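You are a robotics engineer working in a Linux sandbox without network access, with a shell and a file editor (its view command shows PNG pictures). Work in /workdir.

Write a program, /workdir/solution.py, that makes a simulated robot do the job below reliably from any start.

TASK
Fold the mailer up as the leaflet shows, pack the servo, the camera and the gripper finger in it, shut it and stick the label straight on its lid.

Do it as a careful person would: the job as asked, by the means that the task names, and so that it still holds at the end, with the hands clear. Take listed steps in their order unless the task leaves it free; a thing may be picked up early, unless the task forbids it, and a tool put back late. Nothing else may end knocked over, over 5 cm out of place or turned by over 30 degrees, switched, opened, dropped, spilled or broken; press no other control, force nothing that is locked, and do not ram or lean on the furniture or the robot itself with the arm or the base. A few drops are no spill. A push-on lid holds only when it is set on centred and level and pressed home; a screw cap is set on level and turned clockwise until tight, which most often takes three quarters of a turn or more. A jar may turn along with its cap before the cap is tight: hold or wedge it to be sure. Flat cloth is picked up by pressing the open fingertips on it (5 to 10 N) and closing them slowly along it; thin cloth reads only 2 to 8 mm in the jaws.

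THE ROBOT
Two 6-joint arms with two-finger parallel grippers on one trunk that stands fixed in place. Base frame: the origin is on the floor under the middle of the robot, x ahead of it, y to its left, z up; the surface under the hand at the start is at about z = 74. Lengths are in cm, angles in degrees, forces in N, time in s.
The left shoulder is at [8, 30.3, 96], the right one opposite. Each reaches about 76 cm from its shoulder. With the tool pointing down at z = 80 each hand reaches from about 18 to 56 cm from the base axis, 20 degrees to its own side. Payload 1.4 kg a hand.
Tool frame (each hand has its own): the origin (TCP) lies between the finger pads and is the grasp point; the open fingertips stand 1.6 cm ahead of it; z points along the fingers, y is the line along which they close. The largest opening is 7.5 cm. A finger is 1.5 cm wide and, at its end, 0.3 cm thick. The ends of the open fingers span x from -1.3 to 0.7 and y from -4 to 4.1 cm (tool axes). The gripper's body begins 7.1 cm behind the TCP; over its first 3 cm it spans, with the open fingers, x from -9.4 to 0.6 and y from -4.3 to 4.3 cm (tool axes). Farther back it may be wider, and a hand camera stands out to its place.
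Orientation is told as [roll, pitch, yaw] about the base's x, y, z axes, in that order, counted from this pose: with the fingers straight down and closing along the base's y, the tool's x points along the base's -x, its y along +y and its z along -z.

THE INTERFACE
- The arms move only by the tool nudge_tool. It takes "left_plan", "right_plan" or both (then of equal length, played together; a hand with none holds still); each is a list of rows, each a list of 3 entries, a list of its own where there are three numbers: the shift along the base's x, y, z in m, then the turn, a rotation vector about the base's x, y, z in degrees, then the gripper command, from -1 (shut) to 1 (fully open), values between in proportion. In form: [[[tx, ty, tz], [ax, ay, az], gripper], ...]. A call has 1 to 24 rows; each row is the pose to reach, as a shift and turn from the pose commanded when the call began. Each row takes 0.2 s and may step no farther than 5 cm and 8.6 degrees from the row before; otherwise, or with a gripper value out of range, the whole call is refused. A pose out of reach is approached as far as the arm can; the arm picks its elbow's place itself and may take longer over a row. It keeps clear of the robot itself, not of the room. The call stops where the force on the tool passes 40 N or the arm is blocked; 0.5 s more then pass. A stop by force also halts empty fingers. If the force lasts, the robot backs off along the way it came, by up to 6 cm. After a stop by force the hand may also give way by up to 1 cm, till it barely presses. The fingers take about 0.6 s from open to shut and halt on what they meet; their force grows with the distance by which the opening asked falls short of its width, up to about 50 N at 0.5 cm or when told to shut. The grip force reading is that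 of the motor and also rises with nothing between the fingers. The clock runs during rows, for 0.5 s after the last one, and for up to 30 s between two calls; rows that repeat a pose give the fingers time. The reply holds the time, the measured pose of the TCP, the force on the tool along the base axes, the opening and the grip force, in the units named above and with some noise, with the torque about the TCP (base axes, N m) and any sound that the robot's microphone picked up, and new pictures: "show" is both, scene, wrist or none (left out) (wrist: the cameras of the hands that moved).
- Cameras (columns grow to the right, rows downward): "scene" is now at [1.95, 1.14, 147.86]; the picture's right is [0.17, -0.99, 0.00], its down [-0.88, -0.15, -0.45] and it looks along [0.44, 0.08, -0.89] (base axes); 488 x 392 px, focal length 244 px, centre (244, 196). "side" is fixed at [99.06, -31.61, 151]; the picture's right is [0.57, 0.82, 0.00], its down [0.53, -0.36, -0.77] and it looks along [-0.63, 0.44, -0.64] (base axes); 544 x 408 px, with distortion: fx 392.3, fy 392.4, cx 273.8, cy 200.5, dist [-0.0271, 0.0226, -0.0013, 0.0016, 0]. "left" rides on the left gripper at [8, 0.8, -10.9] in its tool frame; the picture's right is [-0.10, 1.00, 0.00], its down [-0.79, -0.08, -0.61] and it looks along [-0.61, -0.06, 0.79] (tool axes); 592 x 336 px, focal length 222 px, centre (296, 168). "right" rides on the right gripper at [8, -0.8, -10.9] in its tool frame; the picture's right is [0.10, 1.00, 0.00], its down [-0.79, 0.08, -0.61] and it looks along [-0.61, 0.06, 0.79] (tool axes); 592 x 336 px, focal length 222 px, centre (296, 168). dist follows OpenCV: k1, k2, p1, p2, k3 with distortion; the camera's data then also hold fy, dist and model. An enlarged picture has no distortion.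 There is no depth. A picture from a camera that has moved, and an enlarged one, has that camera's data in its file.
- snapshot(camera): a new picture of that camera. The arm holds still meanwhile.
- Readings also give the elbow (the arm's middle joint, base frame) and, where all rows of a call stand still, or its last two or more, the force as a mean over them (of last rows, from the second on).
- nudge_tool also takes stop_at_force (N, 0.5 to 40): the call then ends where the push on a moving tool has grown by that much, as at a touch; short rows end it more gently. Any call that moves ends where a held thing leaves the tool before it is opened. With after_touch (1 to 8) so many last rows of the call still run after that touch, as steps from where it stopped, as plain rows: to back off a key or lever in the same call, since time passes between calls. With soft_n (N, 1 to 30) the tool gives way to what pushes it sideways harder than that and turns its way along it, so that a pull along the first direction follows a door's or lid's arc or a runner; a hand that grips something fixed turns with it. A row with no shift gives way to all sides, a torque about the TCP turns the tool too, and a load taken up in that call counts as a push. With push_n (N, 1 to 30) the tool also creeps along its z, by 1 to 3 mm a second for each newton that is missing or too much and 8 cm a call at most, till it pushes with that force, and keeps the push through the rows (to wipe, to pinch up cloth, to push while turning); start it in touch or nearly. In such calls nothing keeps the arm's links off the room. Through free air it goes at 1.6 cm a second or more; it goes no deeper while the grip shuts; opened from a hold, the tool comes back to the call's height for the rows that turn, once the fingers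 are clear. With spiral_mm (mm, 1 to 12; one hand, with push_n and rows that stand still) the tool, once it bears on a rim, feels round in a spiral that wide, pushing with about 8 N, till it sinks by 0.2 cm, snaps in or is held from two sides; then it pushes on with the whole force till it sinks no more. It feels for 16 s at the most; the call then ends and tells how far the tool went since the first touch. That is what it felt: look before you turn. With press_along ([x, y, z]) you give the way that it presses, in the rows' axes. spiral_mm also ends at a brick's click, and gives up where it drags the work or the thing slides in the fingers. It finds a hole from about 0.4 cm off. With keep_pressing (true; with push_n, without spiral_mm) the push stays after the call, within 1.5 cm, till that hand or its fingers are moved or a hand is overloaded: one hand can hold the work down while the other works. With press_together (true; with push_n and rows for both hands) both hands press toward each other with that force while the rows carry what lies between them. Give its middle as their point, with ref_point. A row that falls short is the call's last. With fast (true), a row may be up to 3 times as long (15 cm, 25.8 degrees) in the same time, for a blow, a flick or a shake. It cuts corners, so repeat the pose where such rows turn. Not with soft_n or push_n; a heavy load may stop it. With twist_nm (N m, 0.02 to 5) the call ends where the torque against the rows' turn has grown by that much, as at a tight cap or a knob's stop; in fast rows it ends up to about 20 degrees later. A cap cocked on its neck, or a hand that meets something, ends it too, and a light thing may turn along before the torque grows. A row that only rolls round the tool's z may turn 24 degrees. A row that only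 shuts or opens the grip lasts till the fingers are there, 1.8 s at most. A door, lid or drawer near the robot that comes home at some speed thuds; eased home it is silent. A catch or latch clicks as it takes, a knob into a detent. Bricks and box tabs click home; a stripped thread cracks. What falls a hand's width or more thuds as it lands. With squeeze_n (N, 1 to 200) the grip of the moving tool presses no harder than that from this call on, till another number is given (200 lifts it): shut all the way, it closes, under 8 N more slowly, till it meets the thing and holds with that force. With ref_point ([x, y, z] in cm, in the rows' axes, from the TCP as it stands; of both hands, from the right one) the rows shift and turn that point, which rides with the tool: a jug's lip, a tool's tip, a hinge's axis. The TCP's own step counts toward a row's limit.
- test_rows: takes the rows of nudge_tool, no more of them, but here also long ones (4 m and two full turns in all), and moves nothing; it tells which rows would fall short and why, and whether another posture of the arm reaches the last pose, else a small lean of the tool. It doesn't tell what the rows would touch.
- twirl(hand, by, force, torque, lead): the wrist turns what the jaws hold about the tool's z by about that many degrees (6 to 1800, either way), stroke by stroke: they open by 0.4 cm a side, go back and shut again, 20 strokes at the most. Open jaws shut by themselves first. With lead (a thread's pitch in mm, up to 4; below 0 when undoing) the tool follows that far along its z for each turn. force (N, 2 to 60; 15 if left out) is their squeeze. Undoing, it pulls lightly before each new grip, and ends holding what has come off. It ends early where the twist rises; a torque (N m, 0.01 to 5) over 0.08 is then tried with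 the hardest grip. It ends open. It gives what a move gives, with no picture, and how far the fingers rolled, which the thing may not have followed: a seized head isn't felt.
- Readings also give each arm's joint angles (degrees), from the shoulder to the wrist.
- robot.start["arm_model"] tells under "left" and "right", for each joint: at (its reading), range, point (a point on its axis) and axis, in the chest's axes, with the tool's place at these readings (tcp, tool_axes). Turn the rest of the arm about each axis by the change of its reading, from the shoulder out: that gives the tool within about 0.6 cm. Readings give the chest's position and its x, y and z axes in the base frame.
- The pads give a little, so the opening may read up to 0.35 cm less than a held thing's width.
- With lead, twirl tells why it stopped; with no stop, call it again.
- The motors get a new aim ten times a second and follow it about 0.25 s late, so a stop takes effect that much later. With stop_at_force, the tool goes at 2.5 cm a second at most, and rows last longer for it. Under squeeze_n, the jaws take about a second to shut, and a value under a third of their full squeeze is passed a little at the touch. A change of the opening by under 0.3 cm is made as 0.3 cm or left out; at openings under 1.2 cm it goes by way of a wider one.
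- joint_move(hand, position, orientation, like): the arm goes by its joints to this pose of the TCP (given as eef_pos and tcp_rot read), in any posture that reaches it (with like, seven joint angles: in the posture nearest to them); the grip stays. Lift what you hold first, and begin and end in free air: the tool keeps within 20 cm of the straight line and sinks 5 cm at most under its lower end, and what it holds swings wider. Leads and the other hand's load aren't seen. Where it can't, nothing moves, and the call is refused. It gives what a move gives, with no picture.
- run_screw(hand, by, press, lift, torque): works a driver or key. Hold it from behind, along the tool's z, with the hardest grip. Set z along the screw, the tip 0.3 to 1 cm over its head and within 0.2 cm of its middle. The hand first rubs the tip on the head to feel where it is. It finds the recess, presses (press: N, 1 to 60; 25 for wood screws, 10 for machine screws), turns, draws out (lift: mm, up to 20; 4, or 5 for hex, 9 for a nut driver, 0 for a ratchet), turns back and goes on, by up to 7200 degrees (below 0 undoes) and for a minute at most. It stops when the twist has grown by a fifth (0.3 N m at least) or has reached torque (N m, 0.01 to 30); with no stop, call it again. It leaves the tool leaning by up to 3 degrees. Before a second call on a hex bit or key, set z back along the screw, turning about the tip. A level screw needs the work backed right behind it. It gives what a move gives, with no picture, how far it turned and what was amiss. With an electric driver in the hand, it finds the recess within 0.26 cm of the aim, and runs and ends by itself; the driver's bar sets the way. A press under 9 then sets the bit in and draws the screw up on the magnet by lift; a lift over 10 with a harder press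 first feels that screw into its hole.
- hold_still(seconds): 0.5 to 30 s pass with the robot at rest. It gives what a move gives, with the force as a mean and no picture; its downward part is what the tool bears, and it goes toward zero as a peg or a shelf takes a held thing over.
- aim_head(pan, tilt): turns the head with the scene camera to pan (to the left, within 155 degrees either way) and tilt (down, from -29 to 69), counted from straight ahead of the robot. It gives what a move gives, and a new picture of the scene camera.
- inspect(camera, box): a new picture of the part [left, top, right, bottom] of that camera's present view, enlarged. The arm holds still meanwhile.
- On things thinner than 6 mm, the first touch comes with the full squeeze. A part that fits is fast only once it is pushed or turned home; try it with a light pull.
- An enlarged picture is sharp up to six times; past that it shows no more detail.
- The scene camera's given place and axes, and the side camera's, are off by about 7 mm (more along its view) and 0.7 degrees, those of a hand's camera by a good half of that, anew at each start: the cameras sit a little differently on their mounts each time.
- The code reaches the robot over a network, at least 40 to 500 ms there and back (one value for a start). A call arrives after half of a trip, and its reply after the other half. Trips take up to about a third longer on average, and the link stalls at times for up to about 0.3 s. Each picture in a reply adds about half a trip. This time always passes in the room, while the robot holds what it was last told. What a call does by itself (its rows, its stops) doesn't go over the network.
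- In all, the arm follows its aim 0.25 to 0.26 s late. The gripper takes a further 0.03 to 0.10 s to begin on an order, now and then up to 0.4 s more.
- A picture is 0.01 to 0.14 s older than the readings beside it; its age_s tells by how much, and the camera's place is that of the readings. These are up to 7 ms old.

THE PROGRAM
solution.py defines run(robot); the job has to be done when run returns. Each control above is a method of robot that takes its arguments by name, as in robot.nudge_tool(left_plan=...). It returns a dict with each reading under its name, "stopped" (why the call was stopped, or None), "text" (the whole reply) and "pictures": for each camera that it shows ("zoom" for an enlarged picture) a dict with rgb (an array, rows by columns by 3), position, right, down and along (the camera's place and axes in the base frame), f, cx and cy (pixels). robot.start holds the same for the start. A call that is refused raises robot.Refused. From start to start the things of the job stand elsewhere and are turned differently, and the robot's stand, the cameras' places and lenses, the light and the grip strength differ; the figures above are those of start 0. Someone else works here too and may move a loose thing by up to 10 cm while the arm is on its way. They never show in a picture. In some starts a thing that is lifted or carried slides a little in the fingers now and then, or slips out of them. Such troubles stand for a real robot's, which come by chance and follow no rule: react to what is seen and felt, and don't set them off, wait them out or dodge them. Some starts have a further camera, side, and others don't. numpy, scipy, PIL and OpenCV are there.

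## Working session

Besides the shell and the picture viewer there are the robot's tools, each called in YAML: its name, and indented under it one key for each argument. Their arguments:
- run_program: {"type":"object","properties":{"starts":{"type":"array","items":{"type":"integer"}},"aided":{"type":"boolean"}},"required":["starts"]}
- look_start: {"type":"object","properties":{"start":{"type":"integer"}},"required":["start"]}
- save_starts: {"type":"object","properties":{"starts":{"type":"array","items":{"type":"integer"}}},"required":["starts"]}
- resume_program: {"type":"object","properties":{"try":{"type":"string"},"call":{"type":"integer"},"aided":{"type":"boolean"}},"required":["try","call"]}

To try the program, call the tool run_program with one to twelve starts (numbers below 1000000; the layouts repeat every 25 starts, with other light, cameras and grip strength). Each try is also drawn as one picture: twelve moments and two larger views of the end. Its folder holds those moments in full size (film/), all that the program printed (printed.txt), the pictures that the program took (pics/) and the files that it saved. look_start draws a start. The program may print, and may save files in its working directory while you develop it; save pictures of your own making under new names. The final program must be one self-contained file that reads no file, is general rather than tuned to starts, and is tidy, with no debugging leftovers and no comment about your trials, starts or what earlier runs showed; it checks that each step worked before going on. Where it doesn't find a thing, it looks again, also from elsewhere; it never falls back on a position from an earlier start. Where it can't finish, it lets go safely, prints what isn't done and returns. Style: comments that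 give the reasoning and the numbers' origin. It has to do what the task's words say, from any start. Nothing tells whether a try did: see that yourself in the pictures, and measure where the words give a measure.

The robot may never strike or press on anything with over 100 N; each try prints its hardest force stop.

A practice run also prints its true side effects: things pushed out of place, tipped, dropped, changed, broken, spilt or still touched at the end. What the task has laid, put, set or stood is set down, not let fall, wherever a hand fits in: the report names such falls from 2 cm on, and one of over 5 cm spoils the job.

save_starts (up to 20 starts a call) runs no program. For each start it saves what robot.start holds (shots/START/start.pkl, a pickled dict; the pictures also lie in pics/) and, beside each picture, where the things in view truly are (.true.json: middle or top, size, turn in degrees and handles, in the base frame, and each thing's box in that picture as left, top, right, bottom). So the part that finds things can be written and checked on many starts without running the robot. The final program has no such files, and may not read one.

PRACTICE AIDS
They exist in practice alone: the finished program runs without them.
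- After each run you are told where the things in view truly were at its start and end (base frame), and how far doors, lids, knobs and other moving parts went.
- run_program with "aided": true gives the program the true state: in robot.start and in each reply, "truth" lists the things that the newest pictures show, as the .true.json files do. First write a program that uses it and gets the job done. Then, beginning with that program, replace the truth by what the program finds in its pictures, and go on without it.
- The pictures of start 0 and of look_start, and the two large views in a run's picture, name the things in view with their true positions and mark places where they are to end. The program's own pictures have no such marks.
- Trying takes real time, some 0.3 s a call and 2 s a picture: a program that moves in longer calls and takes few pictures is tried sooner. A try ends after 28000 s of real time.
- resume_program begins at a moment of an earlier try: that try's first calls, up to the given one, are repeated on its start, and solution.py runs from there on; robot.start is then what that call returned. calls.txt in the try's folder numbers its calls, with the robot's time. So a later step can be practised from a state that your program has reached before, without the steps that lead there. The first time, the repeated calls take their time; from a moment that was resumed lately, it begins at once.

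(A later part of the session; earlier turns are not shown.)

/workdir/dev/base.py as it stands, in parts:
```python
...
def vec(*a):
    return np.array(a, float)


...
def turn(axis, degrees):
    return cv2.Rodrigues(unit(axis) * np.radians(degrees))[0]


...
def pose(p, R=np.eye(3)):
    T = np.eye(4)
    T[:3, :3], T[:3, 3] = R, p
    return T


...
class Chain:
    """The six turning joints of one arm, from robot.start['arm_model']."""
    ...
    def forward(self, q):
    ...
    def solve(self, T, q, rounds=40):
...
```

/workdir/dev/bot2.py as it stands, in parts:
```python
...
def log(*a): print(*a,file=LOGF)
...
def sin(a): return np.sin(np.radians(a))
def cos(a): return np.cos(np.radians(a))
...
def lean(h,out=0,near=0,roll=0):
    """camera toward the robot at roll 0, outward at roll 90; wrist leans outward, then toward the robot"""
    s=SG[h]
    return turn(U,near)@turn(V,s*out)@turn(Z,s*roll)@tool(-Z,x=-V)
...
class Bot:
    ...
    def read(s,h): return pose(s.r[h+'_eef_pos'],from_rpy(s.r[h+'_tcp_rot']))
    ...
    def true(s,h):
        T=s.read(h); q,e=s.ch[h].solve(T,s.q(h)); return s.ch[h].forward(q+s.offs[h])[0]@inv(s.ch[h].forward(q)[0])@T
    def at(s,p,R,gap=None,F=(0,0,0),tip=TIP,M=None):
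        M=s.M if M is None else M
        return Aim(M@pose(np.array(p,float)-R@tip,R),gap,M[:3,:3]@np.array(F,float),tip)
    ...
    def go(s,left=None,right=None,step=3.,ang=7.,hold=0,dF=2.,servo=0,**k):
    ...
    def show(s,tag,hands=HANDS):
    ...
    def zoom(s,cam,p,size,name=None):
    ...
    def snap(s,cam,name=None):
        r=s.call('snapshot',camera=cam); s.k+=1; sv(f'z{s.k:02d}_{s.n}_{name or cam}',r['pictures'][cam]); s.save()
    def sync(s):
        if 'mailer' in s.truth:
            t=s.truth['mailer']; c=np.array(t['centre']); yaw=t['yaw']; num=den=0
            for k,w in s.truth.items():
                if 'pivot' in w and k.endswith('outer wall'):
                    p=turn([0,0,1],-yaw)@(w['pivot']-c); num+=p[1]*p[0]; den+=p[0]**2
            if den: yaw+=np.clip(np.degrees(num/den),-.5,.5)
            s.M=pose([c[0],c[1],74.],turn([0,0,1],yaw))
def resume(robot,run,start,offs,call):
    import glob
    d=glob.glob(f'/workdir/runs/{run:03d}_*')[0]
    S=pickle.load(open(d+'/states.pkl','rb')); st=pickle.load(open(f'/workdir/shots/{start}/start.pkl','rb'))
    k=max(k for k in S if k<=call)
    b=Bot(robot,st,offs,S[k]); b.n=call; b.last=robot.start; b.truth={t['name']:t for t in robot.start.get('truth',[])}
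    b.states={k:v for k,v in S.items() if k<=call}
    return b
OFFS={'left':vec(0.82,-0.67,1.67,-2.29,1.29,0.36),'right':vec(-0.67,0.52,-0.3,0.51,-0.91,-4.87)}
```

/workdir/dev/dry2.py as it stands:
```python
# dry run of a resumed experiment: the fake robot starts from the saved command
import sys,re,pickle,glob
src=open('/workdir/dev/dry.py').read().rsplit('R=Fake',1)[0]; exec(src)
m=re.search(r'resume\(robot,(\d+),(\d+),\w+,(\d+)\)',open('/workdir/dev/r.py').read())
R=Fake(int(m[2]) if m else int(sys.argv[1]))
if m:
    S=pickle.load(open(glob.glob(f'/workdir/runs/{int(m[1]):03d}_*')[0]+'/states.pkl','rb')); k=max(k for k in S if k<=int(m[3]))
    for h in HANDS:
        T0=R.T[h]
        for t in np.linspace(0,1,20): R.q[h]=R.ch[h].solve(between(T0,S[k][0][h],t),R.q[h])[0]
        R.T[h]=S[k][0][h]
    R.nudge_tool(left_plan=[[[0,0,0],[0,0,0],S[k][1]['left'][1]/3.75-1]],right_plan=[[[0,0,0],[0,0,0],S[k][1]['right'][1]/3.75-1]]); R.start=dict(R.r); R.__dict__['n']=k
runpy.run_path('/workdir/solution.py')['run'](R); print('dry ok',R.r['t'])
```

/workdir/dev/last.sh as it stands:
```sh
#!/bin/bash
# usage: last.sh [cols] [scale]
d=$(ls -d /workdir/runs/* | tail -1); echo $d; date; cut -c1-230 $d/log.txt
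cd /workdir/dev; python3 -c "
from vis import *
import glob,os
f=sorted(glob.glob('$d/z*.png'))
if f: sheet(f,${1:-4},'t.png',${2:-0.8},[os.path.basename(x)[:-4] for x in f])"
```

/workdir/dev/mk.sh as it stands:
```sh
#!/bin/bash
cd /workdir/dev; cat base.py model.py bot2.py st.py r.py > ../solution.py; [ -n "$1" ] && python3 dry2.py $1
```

View /workdir/dev/t.png

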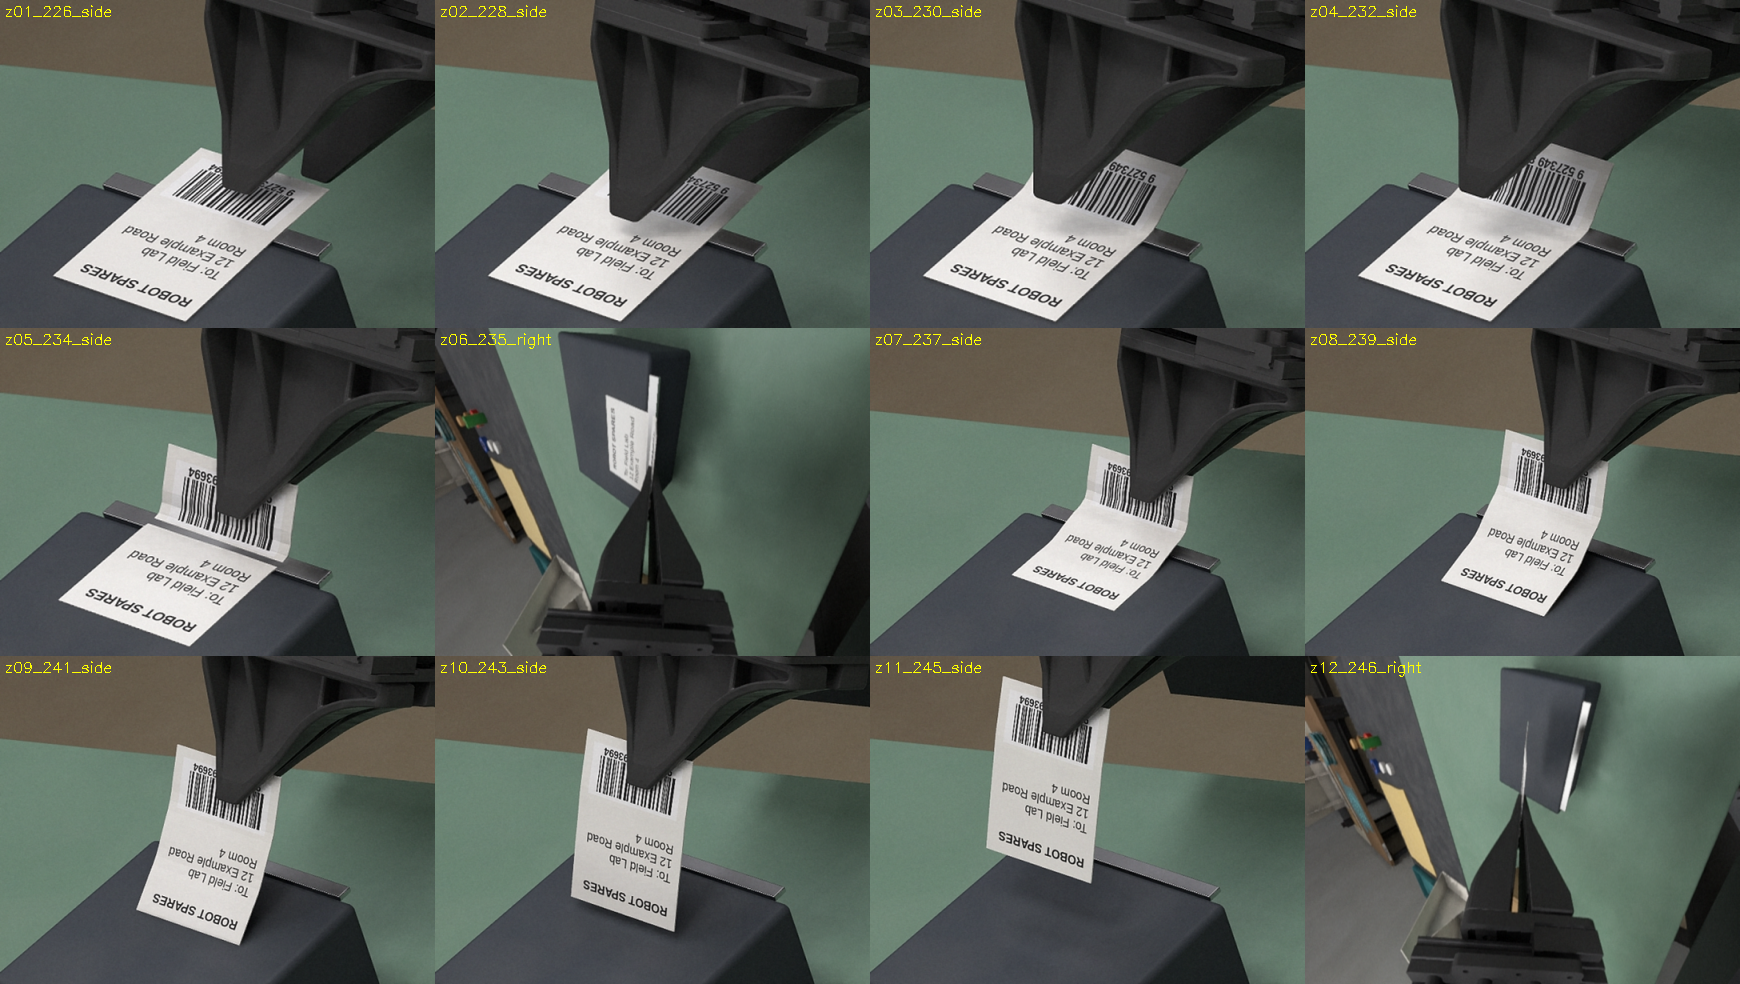

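resume_program:
  try: "059_start9"
  call: 246
  aided: true

```text
start 9: the program ran to its end; ended at 440 s after 26 calls; force stops 0; side effects: none; picture: runs/060_start9/film.png
truly, at the start (base frame, cm): mailer middle [41.5, -2.2, 74.1], turned -100.0 degrees; servo middle [28.5, 40.4, 74.9], turned 28.0 degrees; mailer inside top [41.9, -2.3, 74.3], turned -100.0 degrees; camera middle [27.8, 25.1, 74.9], turned 112.0 degrees; gripper finger middle [45.3, 44.8, 74.9], turned 16.0 degrees; label middle [33.0, -38.2, 81.5], turned -105.0 degrees; mailer left front ear middle [34.4, 11.6, 74.1], turned to -0.0 degrees (shut 90.0, open 0.0); label feeder middle [37.1, -39.3, 77.7], turned -105.0 degrees; mailer left inner wall middle [45.2, 18.1, 74.1], turned to 0.0 degrees (shut 90.0, open 0.0); mailer left wall top middle [44.5, 14.5, 74.1], turned to 0.0 degrees (shut 90.0, open 0.0); mailer left outer wall middle [43.9, 10.8, 74.1], turned to 0.0 degrees (shut 90.0, open 0.0); mailer front wall middle [32.1, -0.5, 74.1], turned to 0.0 degrees (shut 90.0, open 0.0); mailer left back ear middle [53.0, 8.2, 74.1], turned to 0.0 degrees (shut 90.0, open 0.0); mailer right inner wall middle [37.8, -22.5, 74.1], turned to 0.0 degrees (shut 90.0, open 0.0); mailer right wall top middle [38.5, -18.9, 74.1], turned to 0.0 degrees (shut 90.0, open 0.0); mailer back wall middle [50.9, -3.9, 74.1], turned to -0.0 degrees (shut 90.0, open 0.0)
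truly, at the end (base frame, cm): servo middle [28.5, 40.4, 74.9], turned 28.0 degrees; camera middle [27.8, 25.1, 74.9], turned 112.0 degrees; gripper finger middle [45.3, 44.8, 74.9], turned 16.0 degrees; label middle [40.7, -6.0, 80.9], turned -95.0 degrees; mailer right wall top middle [39.8, -12.4, 81.0], turned to 86.0 degrees (shut 90.0, open 0.0); mailer right front ear middle [36.4, -12.1, 77.5], turned to 89.6 degrees (shut 90.0, open 0.0); mailer right lid wing middle [39.9, -11.7, 78.2], turned to 88.5 degrees (shut 90.0, open 0.0); mailer right inner wall middle [39.8, -12.1, 77.6], turned to 94.0 degrees (shut 90.0, open 0.0); mailer right outer wall middle [39.8, -12.8, 77.6], turned to 89.6 degrees (shut 90.0, open 0.0); mailer left wall top middle [41.4, 6.5, 81.0], turned to 89.5 degrees (shut 90.0, open 0.0); mailer lid middle [40.6, -3.0, 80.7], turned to 91.1 degrees (shut 90.0, open 0.0); mailer front wall middle [34.4, -2.4, 77.5], turned to 89.2 degrees (shut 90.0, open 0.0); mailer left lid wing middle [41.4, 5.8, 78.2], turned to 88.2 degrees (shut 90.0, open 0.0); mailer left outer wall middle [41.4, 6.9, 77.6], turned to 89.6 degrees (shut 90.0, open 0.0); mailer left inner wall middle [41.3, 6.2, 77.6], turned to 90.7 degrees (shut 90.0, open 0.0); mailer left front ear middle [38.0, 6.8, 77.5], turned to 89.5 degrees (shut 90.0, open 0.0)
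truly, parts that move: mailer left front ear turns from 90 (shut) to 0 (open) degrees: -0 at the start, -0 to 89.5 on the way, 89.5 at the end; mailer left inner wall turns from 90 (shut) to 0 (open) degrees: 0 at the start, 0 to 90.7 on the way, 90.7 at the end; mailer left wall top turns from 90 (shut) to 0 (open) degrees: 0 at the start, 0 to 89.6 on the way, 89.5 at the end; mailer left outer wall turns from 90 (shut) to 0 (open) degrees: 0 at the start, 0 to 89.6 on the way, 89.6 at the end; mailer front wall turns from 90 (shut) to 0 (open) degrees: 0 at the start, 0 to 89.3 on the way, 89.2 at the end; mailer left back ear turns from 90 (shut) to 0 (open) degrees: 0 at the start, 0 to 0 on the way, 0 at the end; mailer right inner wall turns from 90 (shut) to 0 (open) degrees: 0 at the start, 0 to 94 on the way, 94 at the end; mailer right wall top turns from 90 (shut) to 0 (open) degrees: 0 at the start, 0 to 86.1 on the way, 86 at the end
```

```bash
cd /workdir; dev/last.sh 4 0.7
```

```text
/workdir/runs/060_start9
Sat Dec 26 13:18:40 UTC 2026
248 over  l[-4.1  4.9 14.1] e[-0.1 -0.1  0.1] F[-1. -0. -0.] g0.00 r[ 2.6 -1.9 11.1] e[ 0.1 -0.1  0.1] F[-0. -1.  1.] g0.03 lid=91.1
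249 pic 1 None lid=91.1
   label [2.89 0.3  9.9 ] {'size': [6.0, 8.0, 0.0], 'yaw': -92.0, 'tilt': 27, 'foot_top_z': [82.1, 85.7]}
251 touch  r[ 2.7 -2.   8.9] e[ 0.2 -0.3 -0.4] F[ 0. -0.  1.] g0.03 lid=91.1 tuck=88.5 M=[43.5, -2.8, 74.1],-92.0,0
252 pic 3 None lid=91.1 tuck=88.5 M=[43.5, -2.8, 74.1],-92.0,0
   label [3.09 0.41 8.3 ] {'size': [6.0, 8.0, 0.0], 'yaw': -92.0, 'tilt': 18, 'foot_top_z': [81.0, 83.6]}
253 lay  r[ 2.6 -2.1  8. ] e[ 0.1 -0.1 -0.2] F[1. 0. 1.] g0.03 lid=91.1 tuck=88.5 M=[43.5, -2.8, 74.1],-92.0,0
254 pic 4 None lid=91.1 tuck=88.5 M=[43.5, -2.8, 74.1],-92.0,0
   label [3.09 0.41 7.9 ] {'size': [6.0, 8.0, 0.0], 'yaw': -92.0, 'tilt': 9, 'foot_top_z': [81.0, 82.7]}
255 lay  r[ 2.5 -2.1  7.7] e[0.  0.1 0.2] F[-1.  0.  1.] g0.03 lid=91.1 tuck=88.5 M=[43.5, -2.7, 74.2],-92.0,0
256 pic 5 None lid=91.1 tuck=88.5 M=[43.5, -2.7, 74.2],-92.0,0
   label [2.88 0.5  7.7 ] {'size': [6.0, 8.0, 0.0], 'yaw': -92.0, 'tilt': 4, 'foot_top_z': [81.0, 82.4]}
258 press  l[2.5 2.9 7.1] e[-0.  -0.1  0.2] F[-1. -1.  6.] g0.00 r[ 2.5 -2.1  7.7] e[-0.   0.1  0.2] F[ 1. -0.  1.] g0.03 lid=91.1 tuck=88.5 M=[43.5, -2.7, 74.1],-92.0,0
259 pic 6 None lid=91.1 tuck=88.5 M=[43.5, -2.7, 74.1],-92.0,0
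   label [2.88 0.5  7.6 ] {'size': [6.0, 8.0, 0.0], 'yaw': -92.0, 'tilt': 7, 'foot_top_z': [80.9, 82.4]}
260 wipe  l[2.5 2.7 7.2] e[-0.   1.7  0.3] F[1. 5. 4.] g0.00 r[ 2.5 -2.1  7.7] e[-0.   0.1  0.2] F[ 1. -1.  1.] g0.03 lid=91.1 tuck=88.5 M=[43.5, -2.7, 74.1],-92.0,0
261 pic 7 None lid=91.1 tuck=88.5 M=[43.5, -2.7, 74.1],-92.0,0
   label [2.88 0.5  7.6 ] {'size': [6.0, 8.0, 0.0], 'yaw': -92.0, 'tilt': 6, 'foot_top_z': [80.9, 82.3]}
262 open  l[2.5 2.6 7.1] e[-0.   1.6  0.2] F[1. 3. 4.] g0.00 r[ 2.5 -2.2  7.7] e[-0.  -0.3 -0.3] F[-1.  1. -1.] g1.03 lid=91.1 tuck=88.5 M=[43.4, -2.7, 74.1],-92.0,0
263 pic 8 None lid=91.1 tuck=88.5 M=[43.4, -2.7, 74.1],-92.0,0
   label [2.89 0.3  7.3 ] {'size': [6.0, 8.0, 0.0], 'yaw': -92.0, 'tilt': 2, 'foot_top_z': [80.8, 81.8]}
264 out  l[2.5 2.6 7.1] e[-0.   1.6  0.2] F[0. 4. 4.] g0.00 r[ 2.6 -5.6  8. ] e[ 0.1 -0.3 -0.3] F[-1.  1. -1.] g1.03 lid=91.1 tuck=88.5 M=[43.4, -2.7, 74.1],-92.0,0
265 pic 9 None lid=91.1 tuck=88.5 M=[43.4, -2.7, 74.1],-92.0,0
   label [2.89 0.3  6.9 ] {'size': [6.0, 8.0, 0.0], 'yaw': -92.0, 'tilt': 2, 'foot_top_z': [80.7, 81.1]}
267 wipe  l[ 2.5 -1.8  7.1] e[0.  1.8 0.2] F[0. 3. 4.] g0.00 r[10.2 -7.3 11.9] e[ 0.2 -0.3 -0.1] F[-1.  1. -0.] g1.03 lid=91.1 tuck=88.6 M=[40.7, -2.9, 74.1],-95.0,0
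268 pic 10 None lid=91.1 tuck=88.6 M=[40.7, -2.9, 74.1],-95.0,0
   label [ 3.19 -2.59  6.9 ] {'size': [6.0, 8.0, 0.0], 'yaw': -95.0, 'tilt': 2, 'foot_top_z': [80.7, 81.1]}
271 pic 11 None lid=91.1 tuck=88.6 M=[40.6, -3.0, 74.1],-95.0,0
   label [ 3.3  -2.69  6.9 ] {'size': [6.0, 8.0, 0.0], 'yaw': -95.0, 'tilt': 2, 'foot_top_z': [80.7, 81.1]}
272 pic 12 None lid=91.1 tuck=88.6 M=[40.6, -3.0, 74.1],-95.0,0
   label [ 3.3  -2.69  6.9 ] {'size': [6.0, 8.0, 0.0], 'yaw': -95.0, 'tilt': 2, 'foot_top_z': [80.7, 81.1]}
```

View /workdir/dev/t.png

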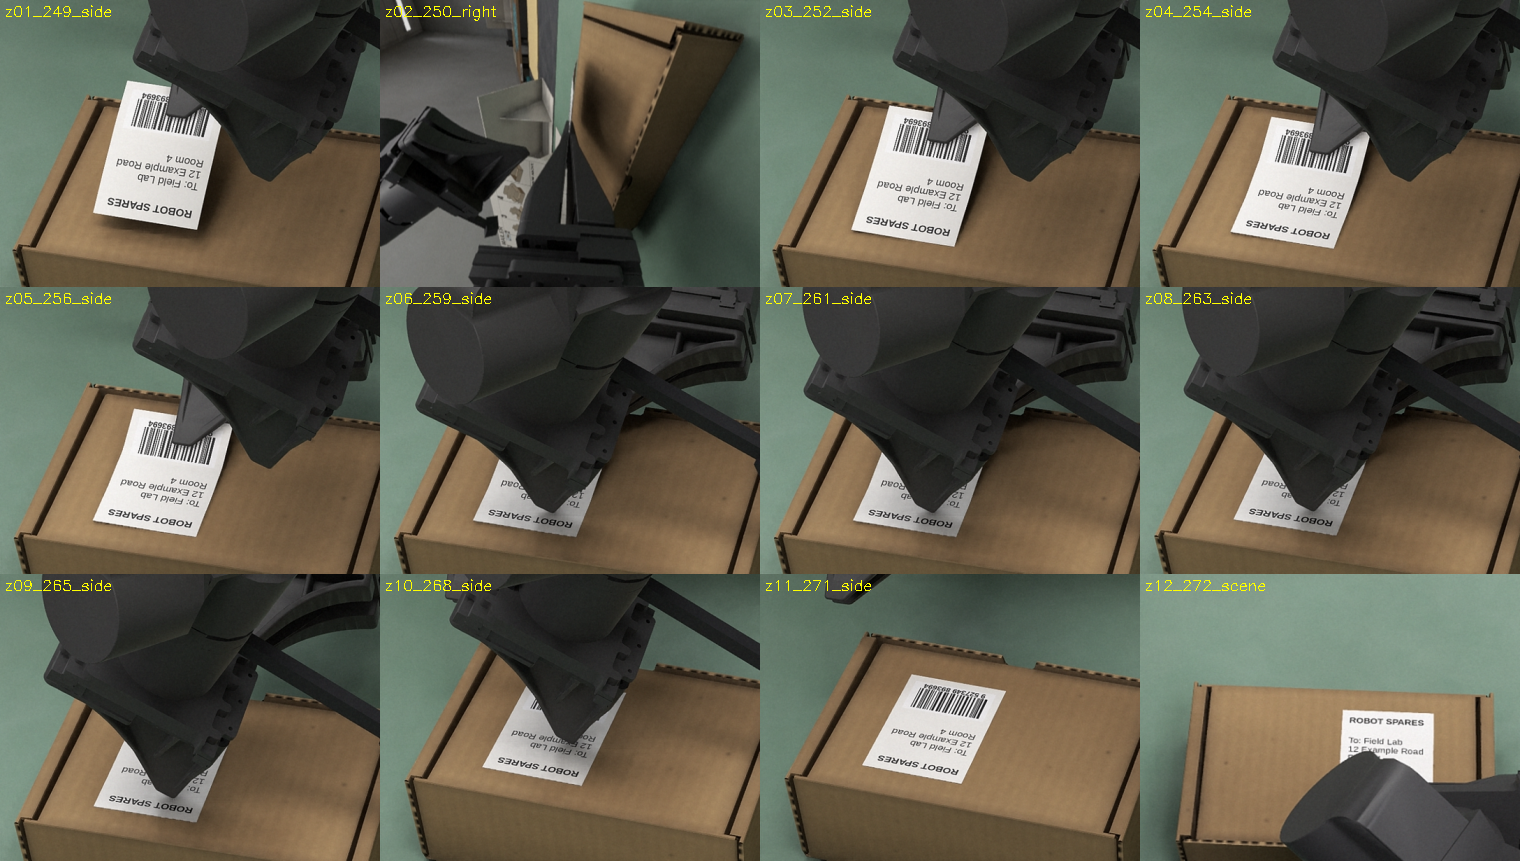

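```bash
cd /workdir/dev; cat > lay.py <<'E'
import json,glob,numpy as np
def truth(n):
    o={}
    for f in glob.glob(f'/workdir/shots/{n}/pics/*.true.json'):
        t=json.load(open(f))
        for x in (t if isinstance(t,list) else t.get('things',t)): o[x['name']]=x
    return o
E
cat > i1.py <<'E'
exec(open('base.py').read()); from lay import *; import pickle
U,V,Z=np.eye(3)
for n in range(25):
    st=pickle.load(open(f'/workdir/shots/{n}/start.pkl','rb')); ch=Chain(st['arm_model']['left'],np.array(st['chest position'])); t=truth(n)
    o=f"{n:2d} M{t['mailer']['centre'][:2]} {t['mailer']['yaw']:.0f} "
    for k in ('servo','camera','gripper finger'):
        if k not in t: o+=' | ?'; continue
        c=np.array(t[k]['centre']); res=[]
        for flip in (0,180):
            d=turn(Z,t[k]['yaw']+flip)@U; y=np.cross(Z,d)
            R=turn(y,-25)@np.c_[-d,y,-Z]
            T=pose(c+[0,0,0.8],R); q=ch.at.copy(); T0=ch.forward(q)[0]
            best=None
            for q6 in (-90,0,90):
                q=np.array([np.degrees(np.arctan2(c[1]-30,c[0]-6))*-1,30,90,40,90,q6]); q,e=ch.solve(T,q,100)
                if best is None or e<best[1]: best=(q,e)
            q,e=best; res.append(f'{e:.0f}' if e>0.1 else f'ok{q[5]:.0f}')
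        o+=f" | {c[0]:.0f},{c[1]:.0f} {t[k]['yaw']:.0f} {'/'.join(res)}"
    print(o)
E
python3 i1.py
```

```text
 0 M[29.7, 6.8] -85  | 49,38 -69 ok-83/ok106 | 39,37 -149 12/ok19 | 41,47 -156 16/ok-1
 1 M[47.2, -1.9] -158  | 35,14 149 16/ok-3 | 40,46 102 ok81/ok-109 | 42,36 -24 ok-33/9
 2 M[47.7, -8.1] 33  | 38,31 81 ok84/ok-108 | 51,40 95 ok86/ok-102 | 62,33 26 ok22/12
 3 M[35.7, 3.3] -99  | 50,47 143 3/ok-59 | 40,33 81 ok80/ok-111 | 40,44 123 ok107/ok-83
 4 M[40.9, -19.2] -27  | 41,38 -83 ok-102/ok88 | 48,17 27 ok44/6 | 38,18 -131 ok-117/ok73
 5 M[34.2, 8.1] -110  | 54,46 45 ok26/10 | 58,31 -30 ok-30/9 | 41,38 2 ok-10/14
 6 M[40.1, -6.8] -117  | 31,17 -54 ok-27/11 | 48,21 25 ok36/8 | 40,32 -34 ok-37/8
 7 M[33.5, -2.3] -78  | 44,20 101 1/ok-66 | 49,36 65 ok59/3 | 53,24 118 4/ok-55
 8 M[34.5, -18.1] -77  | 39,16 118 8/ok-39 | 44,24 -2 ok7/15 | 53,12 35 ok57/4
 9 M[41.5, -2.2] -100  | 28,40 28 ok3/15 | 28,25 112 4/ok-60 | 45,45 16 ok-5/15
10 M[32.6, 8.5] -93  | 49,40 -25 ok-38/8 | 38,41 -82 ok-107/ok84 | 40,51 104 ok75/ok-114
11 M[33.0, -9.2] -96  | 38,22 145 12/ok-21 | 48,12 33 ok57/3 | 20,11 -14 ok41/8
12 M[39.2, -10.4] 25  | 50,18 139 11/ok-26 | 35,35 63 ok55/4 | 50,35 -145 10/ok28
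13 M[42.4, -11.1] 11  | 28,31 35 ok35/9 | 37,29 -50 ok-50/5 | 48,29 -98 ok-102/ok88
14 M[36.4, 0.5] -78  | 48,34 139 6/ok-47 | 28,35 90 ok85/ok-112 | 37,31 34 ok33/9
15 M[37.6, -10.2] -112  | 30,36 7 ok-7/15 | 56,7 122 9/ok-32 | 50,23 36 ok45/6
16 M[47.6, -10.9] -113  | 41,41 12 ok-5/15 | 39,16 131 11/ok-26 | 54,34 -50 ok-55/3
17 M[52.0, -23.9] 22  | 28,14 -163 4/ok56 | 46,14 113 6/ok-45 | 41,31 42 ok40/7
18 M[43.8, -4.4] -100  | 55,24 94 ok106/ok-82 | 36,23 -147 6/ok47 | 46,30 -74 ok-78/ok111
19 M[36.0, -4.1] -108  | 52,35 -130 6/ok44 | 34,29 -117 1/ok69 | 47,26 -160 11/ok25
20 M[37.8, 4.7] -108  | 56,27 138 7/ok-38 | 32,39 -83 ok-110/ok84 | 41,37 -168 16/ok1
21 M[53.3, -4.4] 141  | 58,19 118 5/ok-50 | 44,29 86 ok93/ok-97 | 34,21 70 ok93/ok-99
22 M[44.3, 1.7] 39  | 53,27 112 1/ok-65 | 36,40 45 ok26/11 | 51,43 87 ok74/ok-114
23 M[42.8, 10.3] -99  | 26,39 161 7/ok-47 | 31,48 102 ok70/1 | 38,58 47 ok6/15
24 M[39.1, -2.1] -78  | 55,26 162 14/ok-13 | 34,31 19 ok18/13 | 61,36 12 ok6/16
```

```bash
cd /workdir; cp dev/r.py dev/r_label.py; cat > dev/r.py <<'E'
ITEMS={'servo':(28.5,40.4,28,4.2,-4.9),'camera':(27.8,25.1,112-180,3.4,0.3),'gripper finger':(45.3,44.8,16,2.9,5.0)}
def run(robot):
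    b=resume(robot,60,9,OFFS,166); b.mute='F B Lo Ro Lt Rt Li Ri Lfe Rfe Lbe Rbe Lw Rw'.split()
    b.sync(); h='left'; near=25; R=lean(h,0,near)
    b.go(right=b.at([24,-6,18],lean('right',0,20),3))
    for name,(x,y,yaw,w,u) in ITEMS.items():
        I=pose([x,y,74],turn(Z,yaw-90))
        def G(z,gap,M,u=0,v=0,back=0): return b.at(vec(u,v,z)-back*R[:,2],R,gap,M=M)
        b.go(left=[G(15,w+2.5,I,v=-3),G(0.4,w+2.5,I,back=4)]); b.go(left=G(0.4,w+2.5,I),servo=0.8,step=1.5); b.show('around',[h])
        b.go(left=G(0.4,0,I),hold=1,squeeze_n=25); b.show('grip',[h]); b.snap('left'); log(b.truth.get(name))
        b.go(left=[G(4,0,I),G(13,0,I,v=-3),G(11,0,b.M,u*0.9,-1),G(2.5,0,b.M,u,0.3)]); b.show('in',[h]); b.zoom('scene',[0,0,3],30); log(b.truth.get(name))
        b.go(left=G(0.65,0,b.M,u,0.3),servo=0.8,step=0.5); b.show('down',[h]); log(b.truth.get(name))
        b.go(left=G(0.65,w+0.8,b.M,u,0.3),hold=2,squeeze_n=200); b.show('open',[h]); b.snap('left')
        b.go(left=[G(3,w+0.8,b.M,u,0.3),G(11,w+0.8,b.M,u*0.8,-1)]); b.show('out',[h]); log(b.truth.get(name))
    b.go(left=b.at([-22,-6,18],R,3)); b.zoom('scene',[0,0,3],30)
E
dev/mk.sh; cd dev; CLEAR=2 python3 dry2.py 9; cat a1.py a2.py fit0.py
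```

```text
     way l [-39.8 -11.5   9.5] ['cam-beam 0.6']
     way l [-40.3 -10.4   2.8] ['cam-beam 0.0', 'stalk-beam 1.0']
around l ['cam-beam 0.0'] [-24.  10. 157. -12.  92.   3.]
grip l ['cam-beam 0.0'] [-24.  10. 157. -12.  92.   3.]
     way l [-40.9  -9.4   2.2] ['cam-beam 0.0']
     way l [-40.5 -10.    6.3] ['cam-beam 0.0']
     way l [-9.8 -2.7 11.3] ['fb-tuck 0.4', 'body-tuck 0.1']
     way l [-4.4 -1.  11. ] ['fa-tuck 0.1', 'fb-tuck 0.1', 'body-tuck 0.2']
     way l [-4.7 -0.1  5.3] ['fa-lid 0.1', 'fb-lid 0.1', 'body-lid 0.2', 'body-tuck 0.5', 'body-Lw 0.1', 'w5-tuck 0.1']
in l ['fa-lid 0.0', 'fb-lid 0.0', 'body-lid 0.1', 'body-Lw 0.2', 'w5-tuck 0.1'] [ 41.  34. 109.  18. 107.  40.]
     way l [-4.9  0.3  2. ] ['fa-lid 0.0', 'fb-lid 0.0', 'body-lid 0.2', 'body-Lw 0.1', 'w5-tuck 0.1']
     way l [-4.9  0.3  1.1] ['fa-lid 0.1', 'fb-lid 0.1', 'body-lid 0.3', 'body-Lw 0.1', 'w5-lid 0.6', 'w5-tuck 0.1']
down l ['fa-lid 0.0', 'fb-lid 0.0', 'body-lid 0.3', 'body-Lw 0.2', 'w5-lid 0.2', 'w5-tuck 0.1'] [ 41.  37. 110.  15. 107.  40.]
open l ['fa-lid 0.1', 'fa-Lfe 0.7', 'fa-Lw 0.1', 'fa-Lt 0.3', 'fa-Li 0.3', 'fb-lid 0.0', 'body-lid 0.3', 'body-Lw 0.2', 'w5-lid 0.2', 'w5-tuck 0.1'] [ 41.  37. 110.  15. 107.  40.]
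     way l [-4.9  0.3  3. ] ['fa-lid 0.1', 'fa-Lw 0.1', 'fb-lid 0.1', 'body-lid 0.1', 'body-Lw 0.1', 'w5-tuck 0.1']
     way l [-4.2 -0.6  8.3] ['fa-lid 0.1', 'fa-tuck 0.2', 'fa-Lw 0.6', 'fb-lid 0.1', 'fb-tuck 0.2', 'body-tuck 0.1']
out l ['fa-tuck 0.1', 'fb-tuck 0.1', 'body-tuck 0.2'] [ 43.  24. 102.  35. 107.  42.]
     way l [-6.3 -2.  11.4] ['fa-tuck 0.5', 'fb-tuck 0.0', 'body-tuck 0.0']
around l [] [  4.  10. 154.   4.  68. -62.]
grip l [] [  4.  10. 154.   4.  68. -62.]
     way l [-4.9 -2.8 11.4] ['fa-tuck 0.1', 'fb-tuck 0.1', 'body-tuck 0.0']
     way l [ 0.3 -1.  11. ] ['fa-tuck 0.1', 'fb-tuck 0.1', 'body-tuck 0.2']
     way l [ 0.3 -0.1  5.3] ['fa-lid 0.1', 'fb-lid 0.1', 'body-lid 0.2', 'body-tuck 0.5', 'w5-tuck 0.2']
in l ['fa-lid 0.1', 'fb-lid 0.1', 'body-lid 0.1', 'w5-tuck 0.1'] [ 46.  41.  97.  25. 108.  45.]
     way l [0.3 0.3 2. ] ['fa-lid 0.1', 'fb-lid 0.1', 'body-lid 0.2', 'w5-tuck 0.1']
     way l [0.3 0.3 1.1] ['fa-lid 0.1', 'fb-lid 0.1', 'body-lid 0.3', 'w5-tuck 0.1']
down l ['fa-lid 0.1', 'fb-lid 0.1', 'body-lid 0.3', 'w5-lid 0.2', 'w5-tuck 0.1'] [ 46.  43.  97.  22. 108.  45.]
open l ['fa-lid 0.1', 'fb-lid 0.1', 'body-lid 0.3', 'w5-lid 0.2', 'w5-tuck 0.1'] [ 46.  43.  97.  22. 108.  45.]
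     way l [0.3 0.3 3. ] ['fa-lid 0.1', 'fb-lid 0.1', 'body-lid 0.1', 'w5-tuck 0.1']
     way l [ 0.3 -0.6  8.3] ['fa-lid 0.1', 'fa-tuck 0.2', 'fb-lid 0.1', 'fb-tuck 0.2', 'body-tuck 0.1']
out l ['fa-tuck 0.1', 'fb-tuck 0.1', 'body-tuck 0.2'] [ 47.  31.  92.  40. 109.  46.]
     way l [-2.7 -0.6 11.3] ['fa-tuck 0.1', 'fb-tuck 0.1', 'body-tuck 0.0']
     way l [-8.6  0.1 11.8] ['fa-Lw 0.1', 'fb-tuck 0.1', 'body-tuck 0.2']
     way l [-14.5   0.9  12.3] ['fb-Lw 0.1']
around l [] [-21.  36. 113.   6.  88.  -5.]
grip l [] [-21.  36. 113.   6.  88.  -5.]
     way l [-12.6   1.   11.7] ['fa-Lw 0.1', 'fb-Lw 0.0', 'body-tuck 0.4']
     way l [-6.9  0.3 11.5] ['fa-tuck 0.1', 'fb-tuck 0.0', 'body-tuck 0.1']
     way l [-1.2 -0.3 11.2] ['fa-tuck 0.0', 'fb-tuck 0.0', 'body-tuck 0.1']
     way l [ 4.5 -1.  11. ] ['fa-tuck 0.1', 'fb-tuck 0.1', 'body-tuck 0.2']
     way l [ 4.8 -0.1  5.3] ['fa-lid 0.1', 'fb-lid 0.1', 'body-lid 0.2', 'body-tuck 0.5', 'body-Rw 0.1', 'w5-tuck 0.2']
in l ['fa-lid 0.1', 'fb-lid 0.1', 'body-lid 0.1', 'body-Rw 0.1', 'w5-tuck 0.1'] [ 50.  48.  83.  32. 109.  49.]
     way l [5.  0.3 2. ] ['fa-lid 0.1', 'fb-lid 0.1', 'body-lid 0.2', 'body-Rw 0.2', 'w5-tuck 0.1']
     way l [5.  0.3 1.1] ['fa-lid 0.1', 'fb-lid 0.1', 'body-lid 0.3', 'body-Rw 0.2', 'w5-tuck 0.1']
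down l ['fa-lid 0.1', 'fb-lid 0.1', 'body-lid 0.3', 'body-Rw 0.1', 'w5-tuck 0.2'] [ 50.  50.  84.  30. 109.  49.]
open l ['fa-lid 0.1', 'fb-lid 0.1', 'fb-Rw 0.2', 'fb-Rt 0.8', 'fb-Ri 0.8', 'body-lid 0.3', 'body-Rw 0.1', 'w5-tuck 0.2'] [ 50.  50.  84.  30. 109.  49.]
     way l [5.  0.3 3. ] ['fa-lid 0.1', 'fb-lid 0.1', 'fb-Rw 0.1', 'body-lid 0.1', 'body-Rw 0.1', 'w5-tuck 0.2']
     way l [ 4.3 -0.6  8.3] ['fa-lid 0.1', 'fa-tuck 0.2', 'fb-lid 0.1', 'fb-tuck 0.2', 'body-tuck 0.1']
out l ['fa-tuck 0.1', 'fb-tuck 0.1', 'body-tuck 0.2'] [ 51.  37.  81.  45. 109.  49.]
     way l [ 1.4 -1.5 11.7] ['fa-tuck 0.1', 'fb-tuck 0.1', 'body-tuck 0.1']
     way l [-3.8 -2.5 13.1] ['fa-tuck 0.1', 'fb-tuck 0.1', 'body-tuck 0.5']
     way l [-9.  -3.5 14.5] ['fb-tuck 0.1']
dry ok 49.900000000000006
from fit0 import *
import pickle
np.set_printoptions(suppress=True,linewidth=200,precision=2)
out,st=pickle.load(open('/workdir/runs/005_start9/data.pkl','rb'))
M=pose([41.5,-2.2,74.0],turn([0,0,1],-100.2))
ims=[];data=[];R=[]
for h,P,T,q in out:
    if h in HANDS or h=='blank':
        C,n,med,(X,uv,nn,r)=fit_cam(P,M)
        C0=cam_T(P)
        if h in HANDS:
            Tt=C@inv(C0)@T
            print(h,q,n,round(med,2),'tcp err',Tt[:3,3]-T[:3,3],'rot',rotvec(Tt[:3,:3]@T[:3,:3].T),'cam in tool',(inv(T)@C0)[:3,3])
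            data.append((h,q,T,C0,C))
            im=P['rgb'][:,:,::-1].copy()
            for p in proj(P,apply(M,X),C): cv2.circle(im,(int(p[0]),int(p[1])),1,(0,0,255),-1)
            ims.append(im)
        else: print('scene',n,med,C[:3,3]-C0[:3,3],rotvec(C[:3,:3]@C0[:3,:3].T))
pickle.dump(data,open('cal9.pkl','wb'))
sheet(ims[:12],3,'t.png')
from fit0 import *
from kin import *
data=pickle.load(open('cal9.pkl','rb'))
def camtool(h):
    s=1 if h=='left' else -1
    return None
for h in HANDS:
    D=[d for d in data if d[0]==h]; ch=CH[h]
    K=[inv(ch.forward(d[1])[0])@d[3] for d in D]
    K0=pose(np.mean([k[:3,3] for k in K],0),Rotation.from_matrix([k[:3,:3] for k in K]).mean().as_matrix())
    print(K0.round(4),np.std([k[:3,3] for k in K],0))
    def grav(q):
        T,p,a=ch.forward(q)
        coms=[(p[1]+p[2])/2,(p[2]+p[3])/2,p[3],p[4],apply(T,[-4.4,0,-9])]; m=[1.3,1.0,0.45,0.4,0.75]; js=[1,2,3,4,5]
        tau=np.zeros(6)
        for c,mm,j in zip(coms,m,js):
            for i in range(j+1): tau[i]+=a[i]@np.cross((c-p[i])/100,[0,0,-9.81*mm])
        return tau
    qs=[ch.solve(d[3]@inv(K0),d[1])[0] for d in D]
    taus=[grav(q) for q in qs]
    for mode in (0,1,2):
        def f(x):
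            r=[]
            for d,q,t in zip(D,qs,taus):
                dq=x[:6]+(x[12:18]*t if mode>=1 else 0)+(x[18:24]*np.tanh(t/0.05) if mode==2 else 0)
                C=ch.forward(q+dq)[0]@K0@dT(x[6:12])
                a=C@inv(K0); b=d[4]@inv(K0)
                r+=list(a[:3,3]-b[:3,3])+list(0.2*rotvec(a[:3,:3]@b[:3,:3].T))
            return np.r_[r,x[:6]*0.01,x[6:9]*0.1,x[9:12]*0.1,x[12:]*0.02]
        x=least_squares(f,np.zeros(24)).x
        r=f(x)[:-24].reshape(-1,6)
        print(h,mode,x,'rms',r[:,:3].std(0),r[:,3:].std(0)*5)
    for d,q,t,rr in zip(D,qs,taus,r):
        qt=ch.solve(d[4]@inv(K0@dT(x[6:12])),q)[0]
        print(qt-q,t,rr[:3],rr[3:]*5)
from vis import *
from scipy.ndimage import map_coordinates
HALF=[(0,31.05),(6.0,31.05),(7.1,30.75),(7.92,29.93),(8.22,28.8),(8.22,24.89),(8.72,24.89),(8.72,24.2),(14.6,22.15),(14.6,18.2),(13.6,16.6),(12.4,15.05),(11.3,14.15),(10,13.45),(8.8,13.2),(8.72,12.95),(9.55,12.95),(9.55,12.75),(12.75,12.5),(15.28,11.15),(15.28,6.85),(14.9,6.4),(16.72,6.28),(16.72,5.9),(24.0,5.55),(24.0,4.4),(24.25,4.2),(24.25,2.2),(24,2.0),(24,-2.0),(24.25,-2.2),(24.25,-4.2),(24,-4.4),(24.0,-5.55),(16.72,-5.9),(16.72,-6.28),(14.9,-6.4),(15.28,-6.85),(15.28,-11.2),(12.75,-12.55),(9.55,-12.8),(9.55,-12.97),(1.1,-12.97),(0.78,-12.2),(0,-11.87)]
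OUT=np.array(HALF+[(-u,v) for u,v in HALF[-2:0:-1]])
def samples(poly,step=0.5,trim=0.25):
    P=[];N=[]
    for a,b in zip(poly,np.roll(poly,-1,0)):
        L=np.linalg.norm(b-a)
        if L<0.9: continue
        d=(b-a)/L
        for s in np.linspace(trim,L-trim,max(1,int(L/step))):
            P.append(a+s*d);N.append([-d[1],d[0]])
    return np.array(P),np.array(N)
SP,SN=samples(OUT)
def chroma(rgb):
    f=cv2.GaussianBlur(rgb.astype(np.float32),(0,0),0.6)
    return (f[...,0]-f[...,1])/(f.sum(2)+30), f.mean(2)
def edges(P,C,M,reach,ch):
    # C: camera pose, M: mailer pose (z at table)
    cm=apply(inv(M),C[:3,3])
    z=np.where(((cm[:2]-SP)*SN).sum(1)>0,0.0,0.28)
    X=apply(M,np.c_[SP,z]); X2=apply(M,np.c_[SP+0.05*np.c_[SN[:,1],-SN[:,0]],z]); X3=apply(M,np.c_[SP+0.05*SN,z])
    dep=(X-C[:3,3])@C[:3,2]
    uv=proj(P,X,C); t=proj(P,X2,C)-uv; n=np.c_[-t[:,1],t[:,0]]; n/=np.linalg.norm(n,axis=1)[:,None]
    n*=np.sign(((proj(P,X3,C)-uv)*n).sum(1))[:,None]
    s=np.arange(-reach-3,reach+3.01,0.5)
    pts=uv[:,None]+s[None,:,None]*n[:,None]
    c=map_coordinates(ch[0],[pts[...,1]-.5,pts[...,0]-.5],order=1,cval=np.nan)
    br=map_coordinates(ch[1],[pts[...,1]-.5,pts[...,0]-.5],order=1,cval=np.nan)
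    hi,lo=0.06,-0.07
    res=[]
    for i in range(len(X)):
        if dep[i]<3: continue
        ci=c[i]; inner=ci[:-12]; outer=ci[12:]
        good=(inner>0.03)&(outer<-0.035)&(br[i][12:]>45)&(br[i][:-12]>30)
        if not good.any(): continue
        k=np.where(good)[0]; k=k[np.argmin(np.abs(s[k+6]))]
        a,b=k,k
        while a>0 and good[a-1]: a-=1
        while b<len(good)-1 and good[b+1]: b+=1
        k=(a+b)//2
        seg=ci[k:k+13]; w=np.clip((seg-seg[-1])/(seg[0]-seg[-1]),0,1)
        pos=s[k]+0.5*(w.sum()-0.5)
        res.append((i,pos))
    if not res: return None
    i=np.array([r[0] for r in res]); pos=np.array([r[1] for r in res])
    return np.c_[SP,z][i],uv[i]+pos[:,None]*n[i],n[i]
def dT(x): return pose(x[:3],from_rotvec(x[3:]))
def fit_cam(P,M,C0=None,reaches=(30,14,6,3)):
    C0=cam_T(P) if C0 is None else C0; ch=chroma(P['rgb']); x=np.zeros(6)
    for reach in reaches:
        X,uv,n=edges(P,C0@dT(x),M,reach,ch); Xw=apply(M,X)
        f=lambda x:np.r_[((proj(P,Xw,C0@dT(x))-uv)*n).sum(1),x[:3]*0.2,x[3:]*0.05]
        x=least_squares(f,x,loss='cauchy',f_scale=max(0.5,reach/5)).x
    r=f(x)[:-6]
    return C0@dT(x),len(r),np.median(np.abs(r)),(X,uv,n,r)
```

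```bash
cd /workdir; cat > dev/r.py <<'E'
ITEMS={'servo':(28.5,40.4,28,4.2,-4.7,12,-1.2),'camera':(27.8,25.1,112-180,3.4,0.4,25,0),'gripper finger':(45.3,44.8,16,2.9,5.0,25,0.3)}
def run(robot):
    b=resume(robot,60,9,OFFS,166); b.mute='F B Lo Ro Lt Rt Li Ri Lfe Rfe Lbe Rbe Lw Rw'.split()
    b.A=dict(F=90,B=90,Lo=90,Ro=90,Lt=90,Rt=90,Li=90,Ri=90,Lfe=90,Rfe=90,Lbe=90,Rbe=90)
    b.sync(); h='left'
    b.go(right=b.at([24,-6,18],lean('right',0,20),3))
    for name,(x,y,yaw,w,u,near,vc) in ITEMS.items():
        I=pose([x,y,74],turn(Z,yaw-90)); R=lean(h,0,near); vt=5.2-9.4*cos(near)+6.1*sin(near); dv=vt-vc
        def G(z,gap,M,u=0,v=0,back=0): return b.at(vec(u,v+dv,z)-back*R[:,2],R,gap,M=M)
        b.go(left=[G(15,w+2.5,I,v=1),G(5,w+2.5,I)]); b.go(left=G(0.4,w+2.5,I),servo=0.8,step=1.5); b.show('around',[h])
        b.go(left=G(0.4,0,I),hold=1,squeeze_n=25); b.show('grip',[h]); b.snap('left'); log(b.truth.get(name))
        b.go(left=[G(4,0,I),G(12,0,I),G(10,0,b.M,-12,vc-4),G(9.5,0,b.M,u*0.9,vc-0.5),G(2.5,0,b.M,u,vc)]); b.show('in',[h]); b.zoom('scene',[0,0,3],30); log(b.truth.get(name))
        b.go(left=G(0.65,0,b.M,u,vc),servo=0.8,step=0.5); b.show('down',[h]); log(b.truth.get(name))
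        b.go(left=G(0.65,w+0.8,b.M,u,vc),hold=2,squeeze_n=200); b.show('open',[h]); b.snap('left')
        b.go(left=[G(3,w+0.8,b.M,u,vc),G(9,w+0.8,b.M,u*0.8,vc-0.5),G(11,w+0.8,b.M,-12,vc-4)]); b.show('out',[h]); log(b.truth.get(name))
    b.go(left=b.at([-22,-6,18],R,3)); b.zoom('scene',[0,0,3],30)
E
dev/mk.sh; cd dev; CLEAR=2 python3 dry2.py 9
```

```text
     way l [-40.2 -10.7   3.8] ['cam-beam 0.0']
     way l [-40.2 -10.7   1.5] ['cam-beam 0.0']
around l ['cam-beam 0.0'] [-25.  14. 147.   7.  91.   3.]
grip l ['cam-beam 0.0'] [-25.  14. 147.   7.  91.   3.]
     way l [-40.2 -10.7   2.2] ['cam-beam 0.0']
     way l [-40.2 -10.7   6.7] ['cam-beam 0.9']
     way l [-4.4 -3.1  7.2] ['w5-tuck 0.2']
in l ['w5-lid 0.6', 'w5-tuck 0.1'] [ 40.  37. 101.  32.  98.  41.]
     way l [-4.7 -2.7  2. ] ['w5-lid 0.4', 'w5-tuck 0.1']
     way l [-4.7 -2.7  1.1] ['w5-lid 0.1', 'w5-tuck 0.1']
down l ['w5-lid 0.2', 'w5-tuck 0.1'] [ 40.  40. 102.  29.  98.  41.]
open l ['fa-Lt 0.5', 'fa-Li 0.5', 'w5-lid 0.2', 'w5-tuck 0.1'] [ 40.  40. 102.  29.  98.  41.]
     way l [-4.7 -2.7  3. ] ['w5-tuck 0.1']
     way l [-4.1 -3.1  7. ] ['w5-tuck 0.2']
out l [] [ 35.  13. 116.  42.  97.  36.]
around l [] [  2.  10. 155.   5.  67. -64.]
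grip l [] [  2.  10. 155.   5.  67. -64.]
in l [] [ 47.  40.  99.  25. 108.  46.]
down l [] [ 47.  42.  99.  21. 108.  46.]
open l [] [ 47.  42.  99.  21. 108.  46.]
out l [] [ 37.   8. 124.  28. 105.  36.]
around l [] [-21.  34. 116.   5.  88.  -5.]
grip l [] [-21.  34. 116.   5.  88.  -5.]
in l [] [ 51.  47.  86.  32. 110.  50.]
down l [] [ 51.  49.  86.  29. 110.  50.]
open l ['fb-Rt 0.8', 'fb-Ri 0.8'] [ 51.  49.  86.  29. 110.  50.]
out l [] [ 37.   8. 124.  28. 105.  36.]
dry ok 52.5
```

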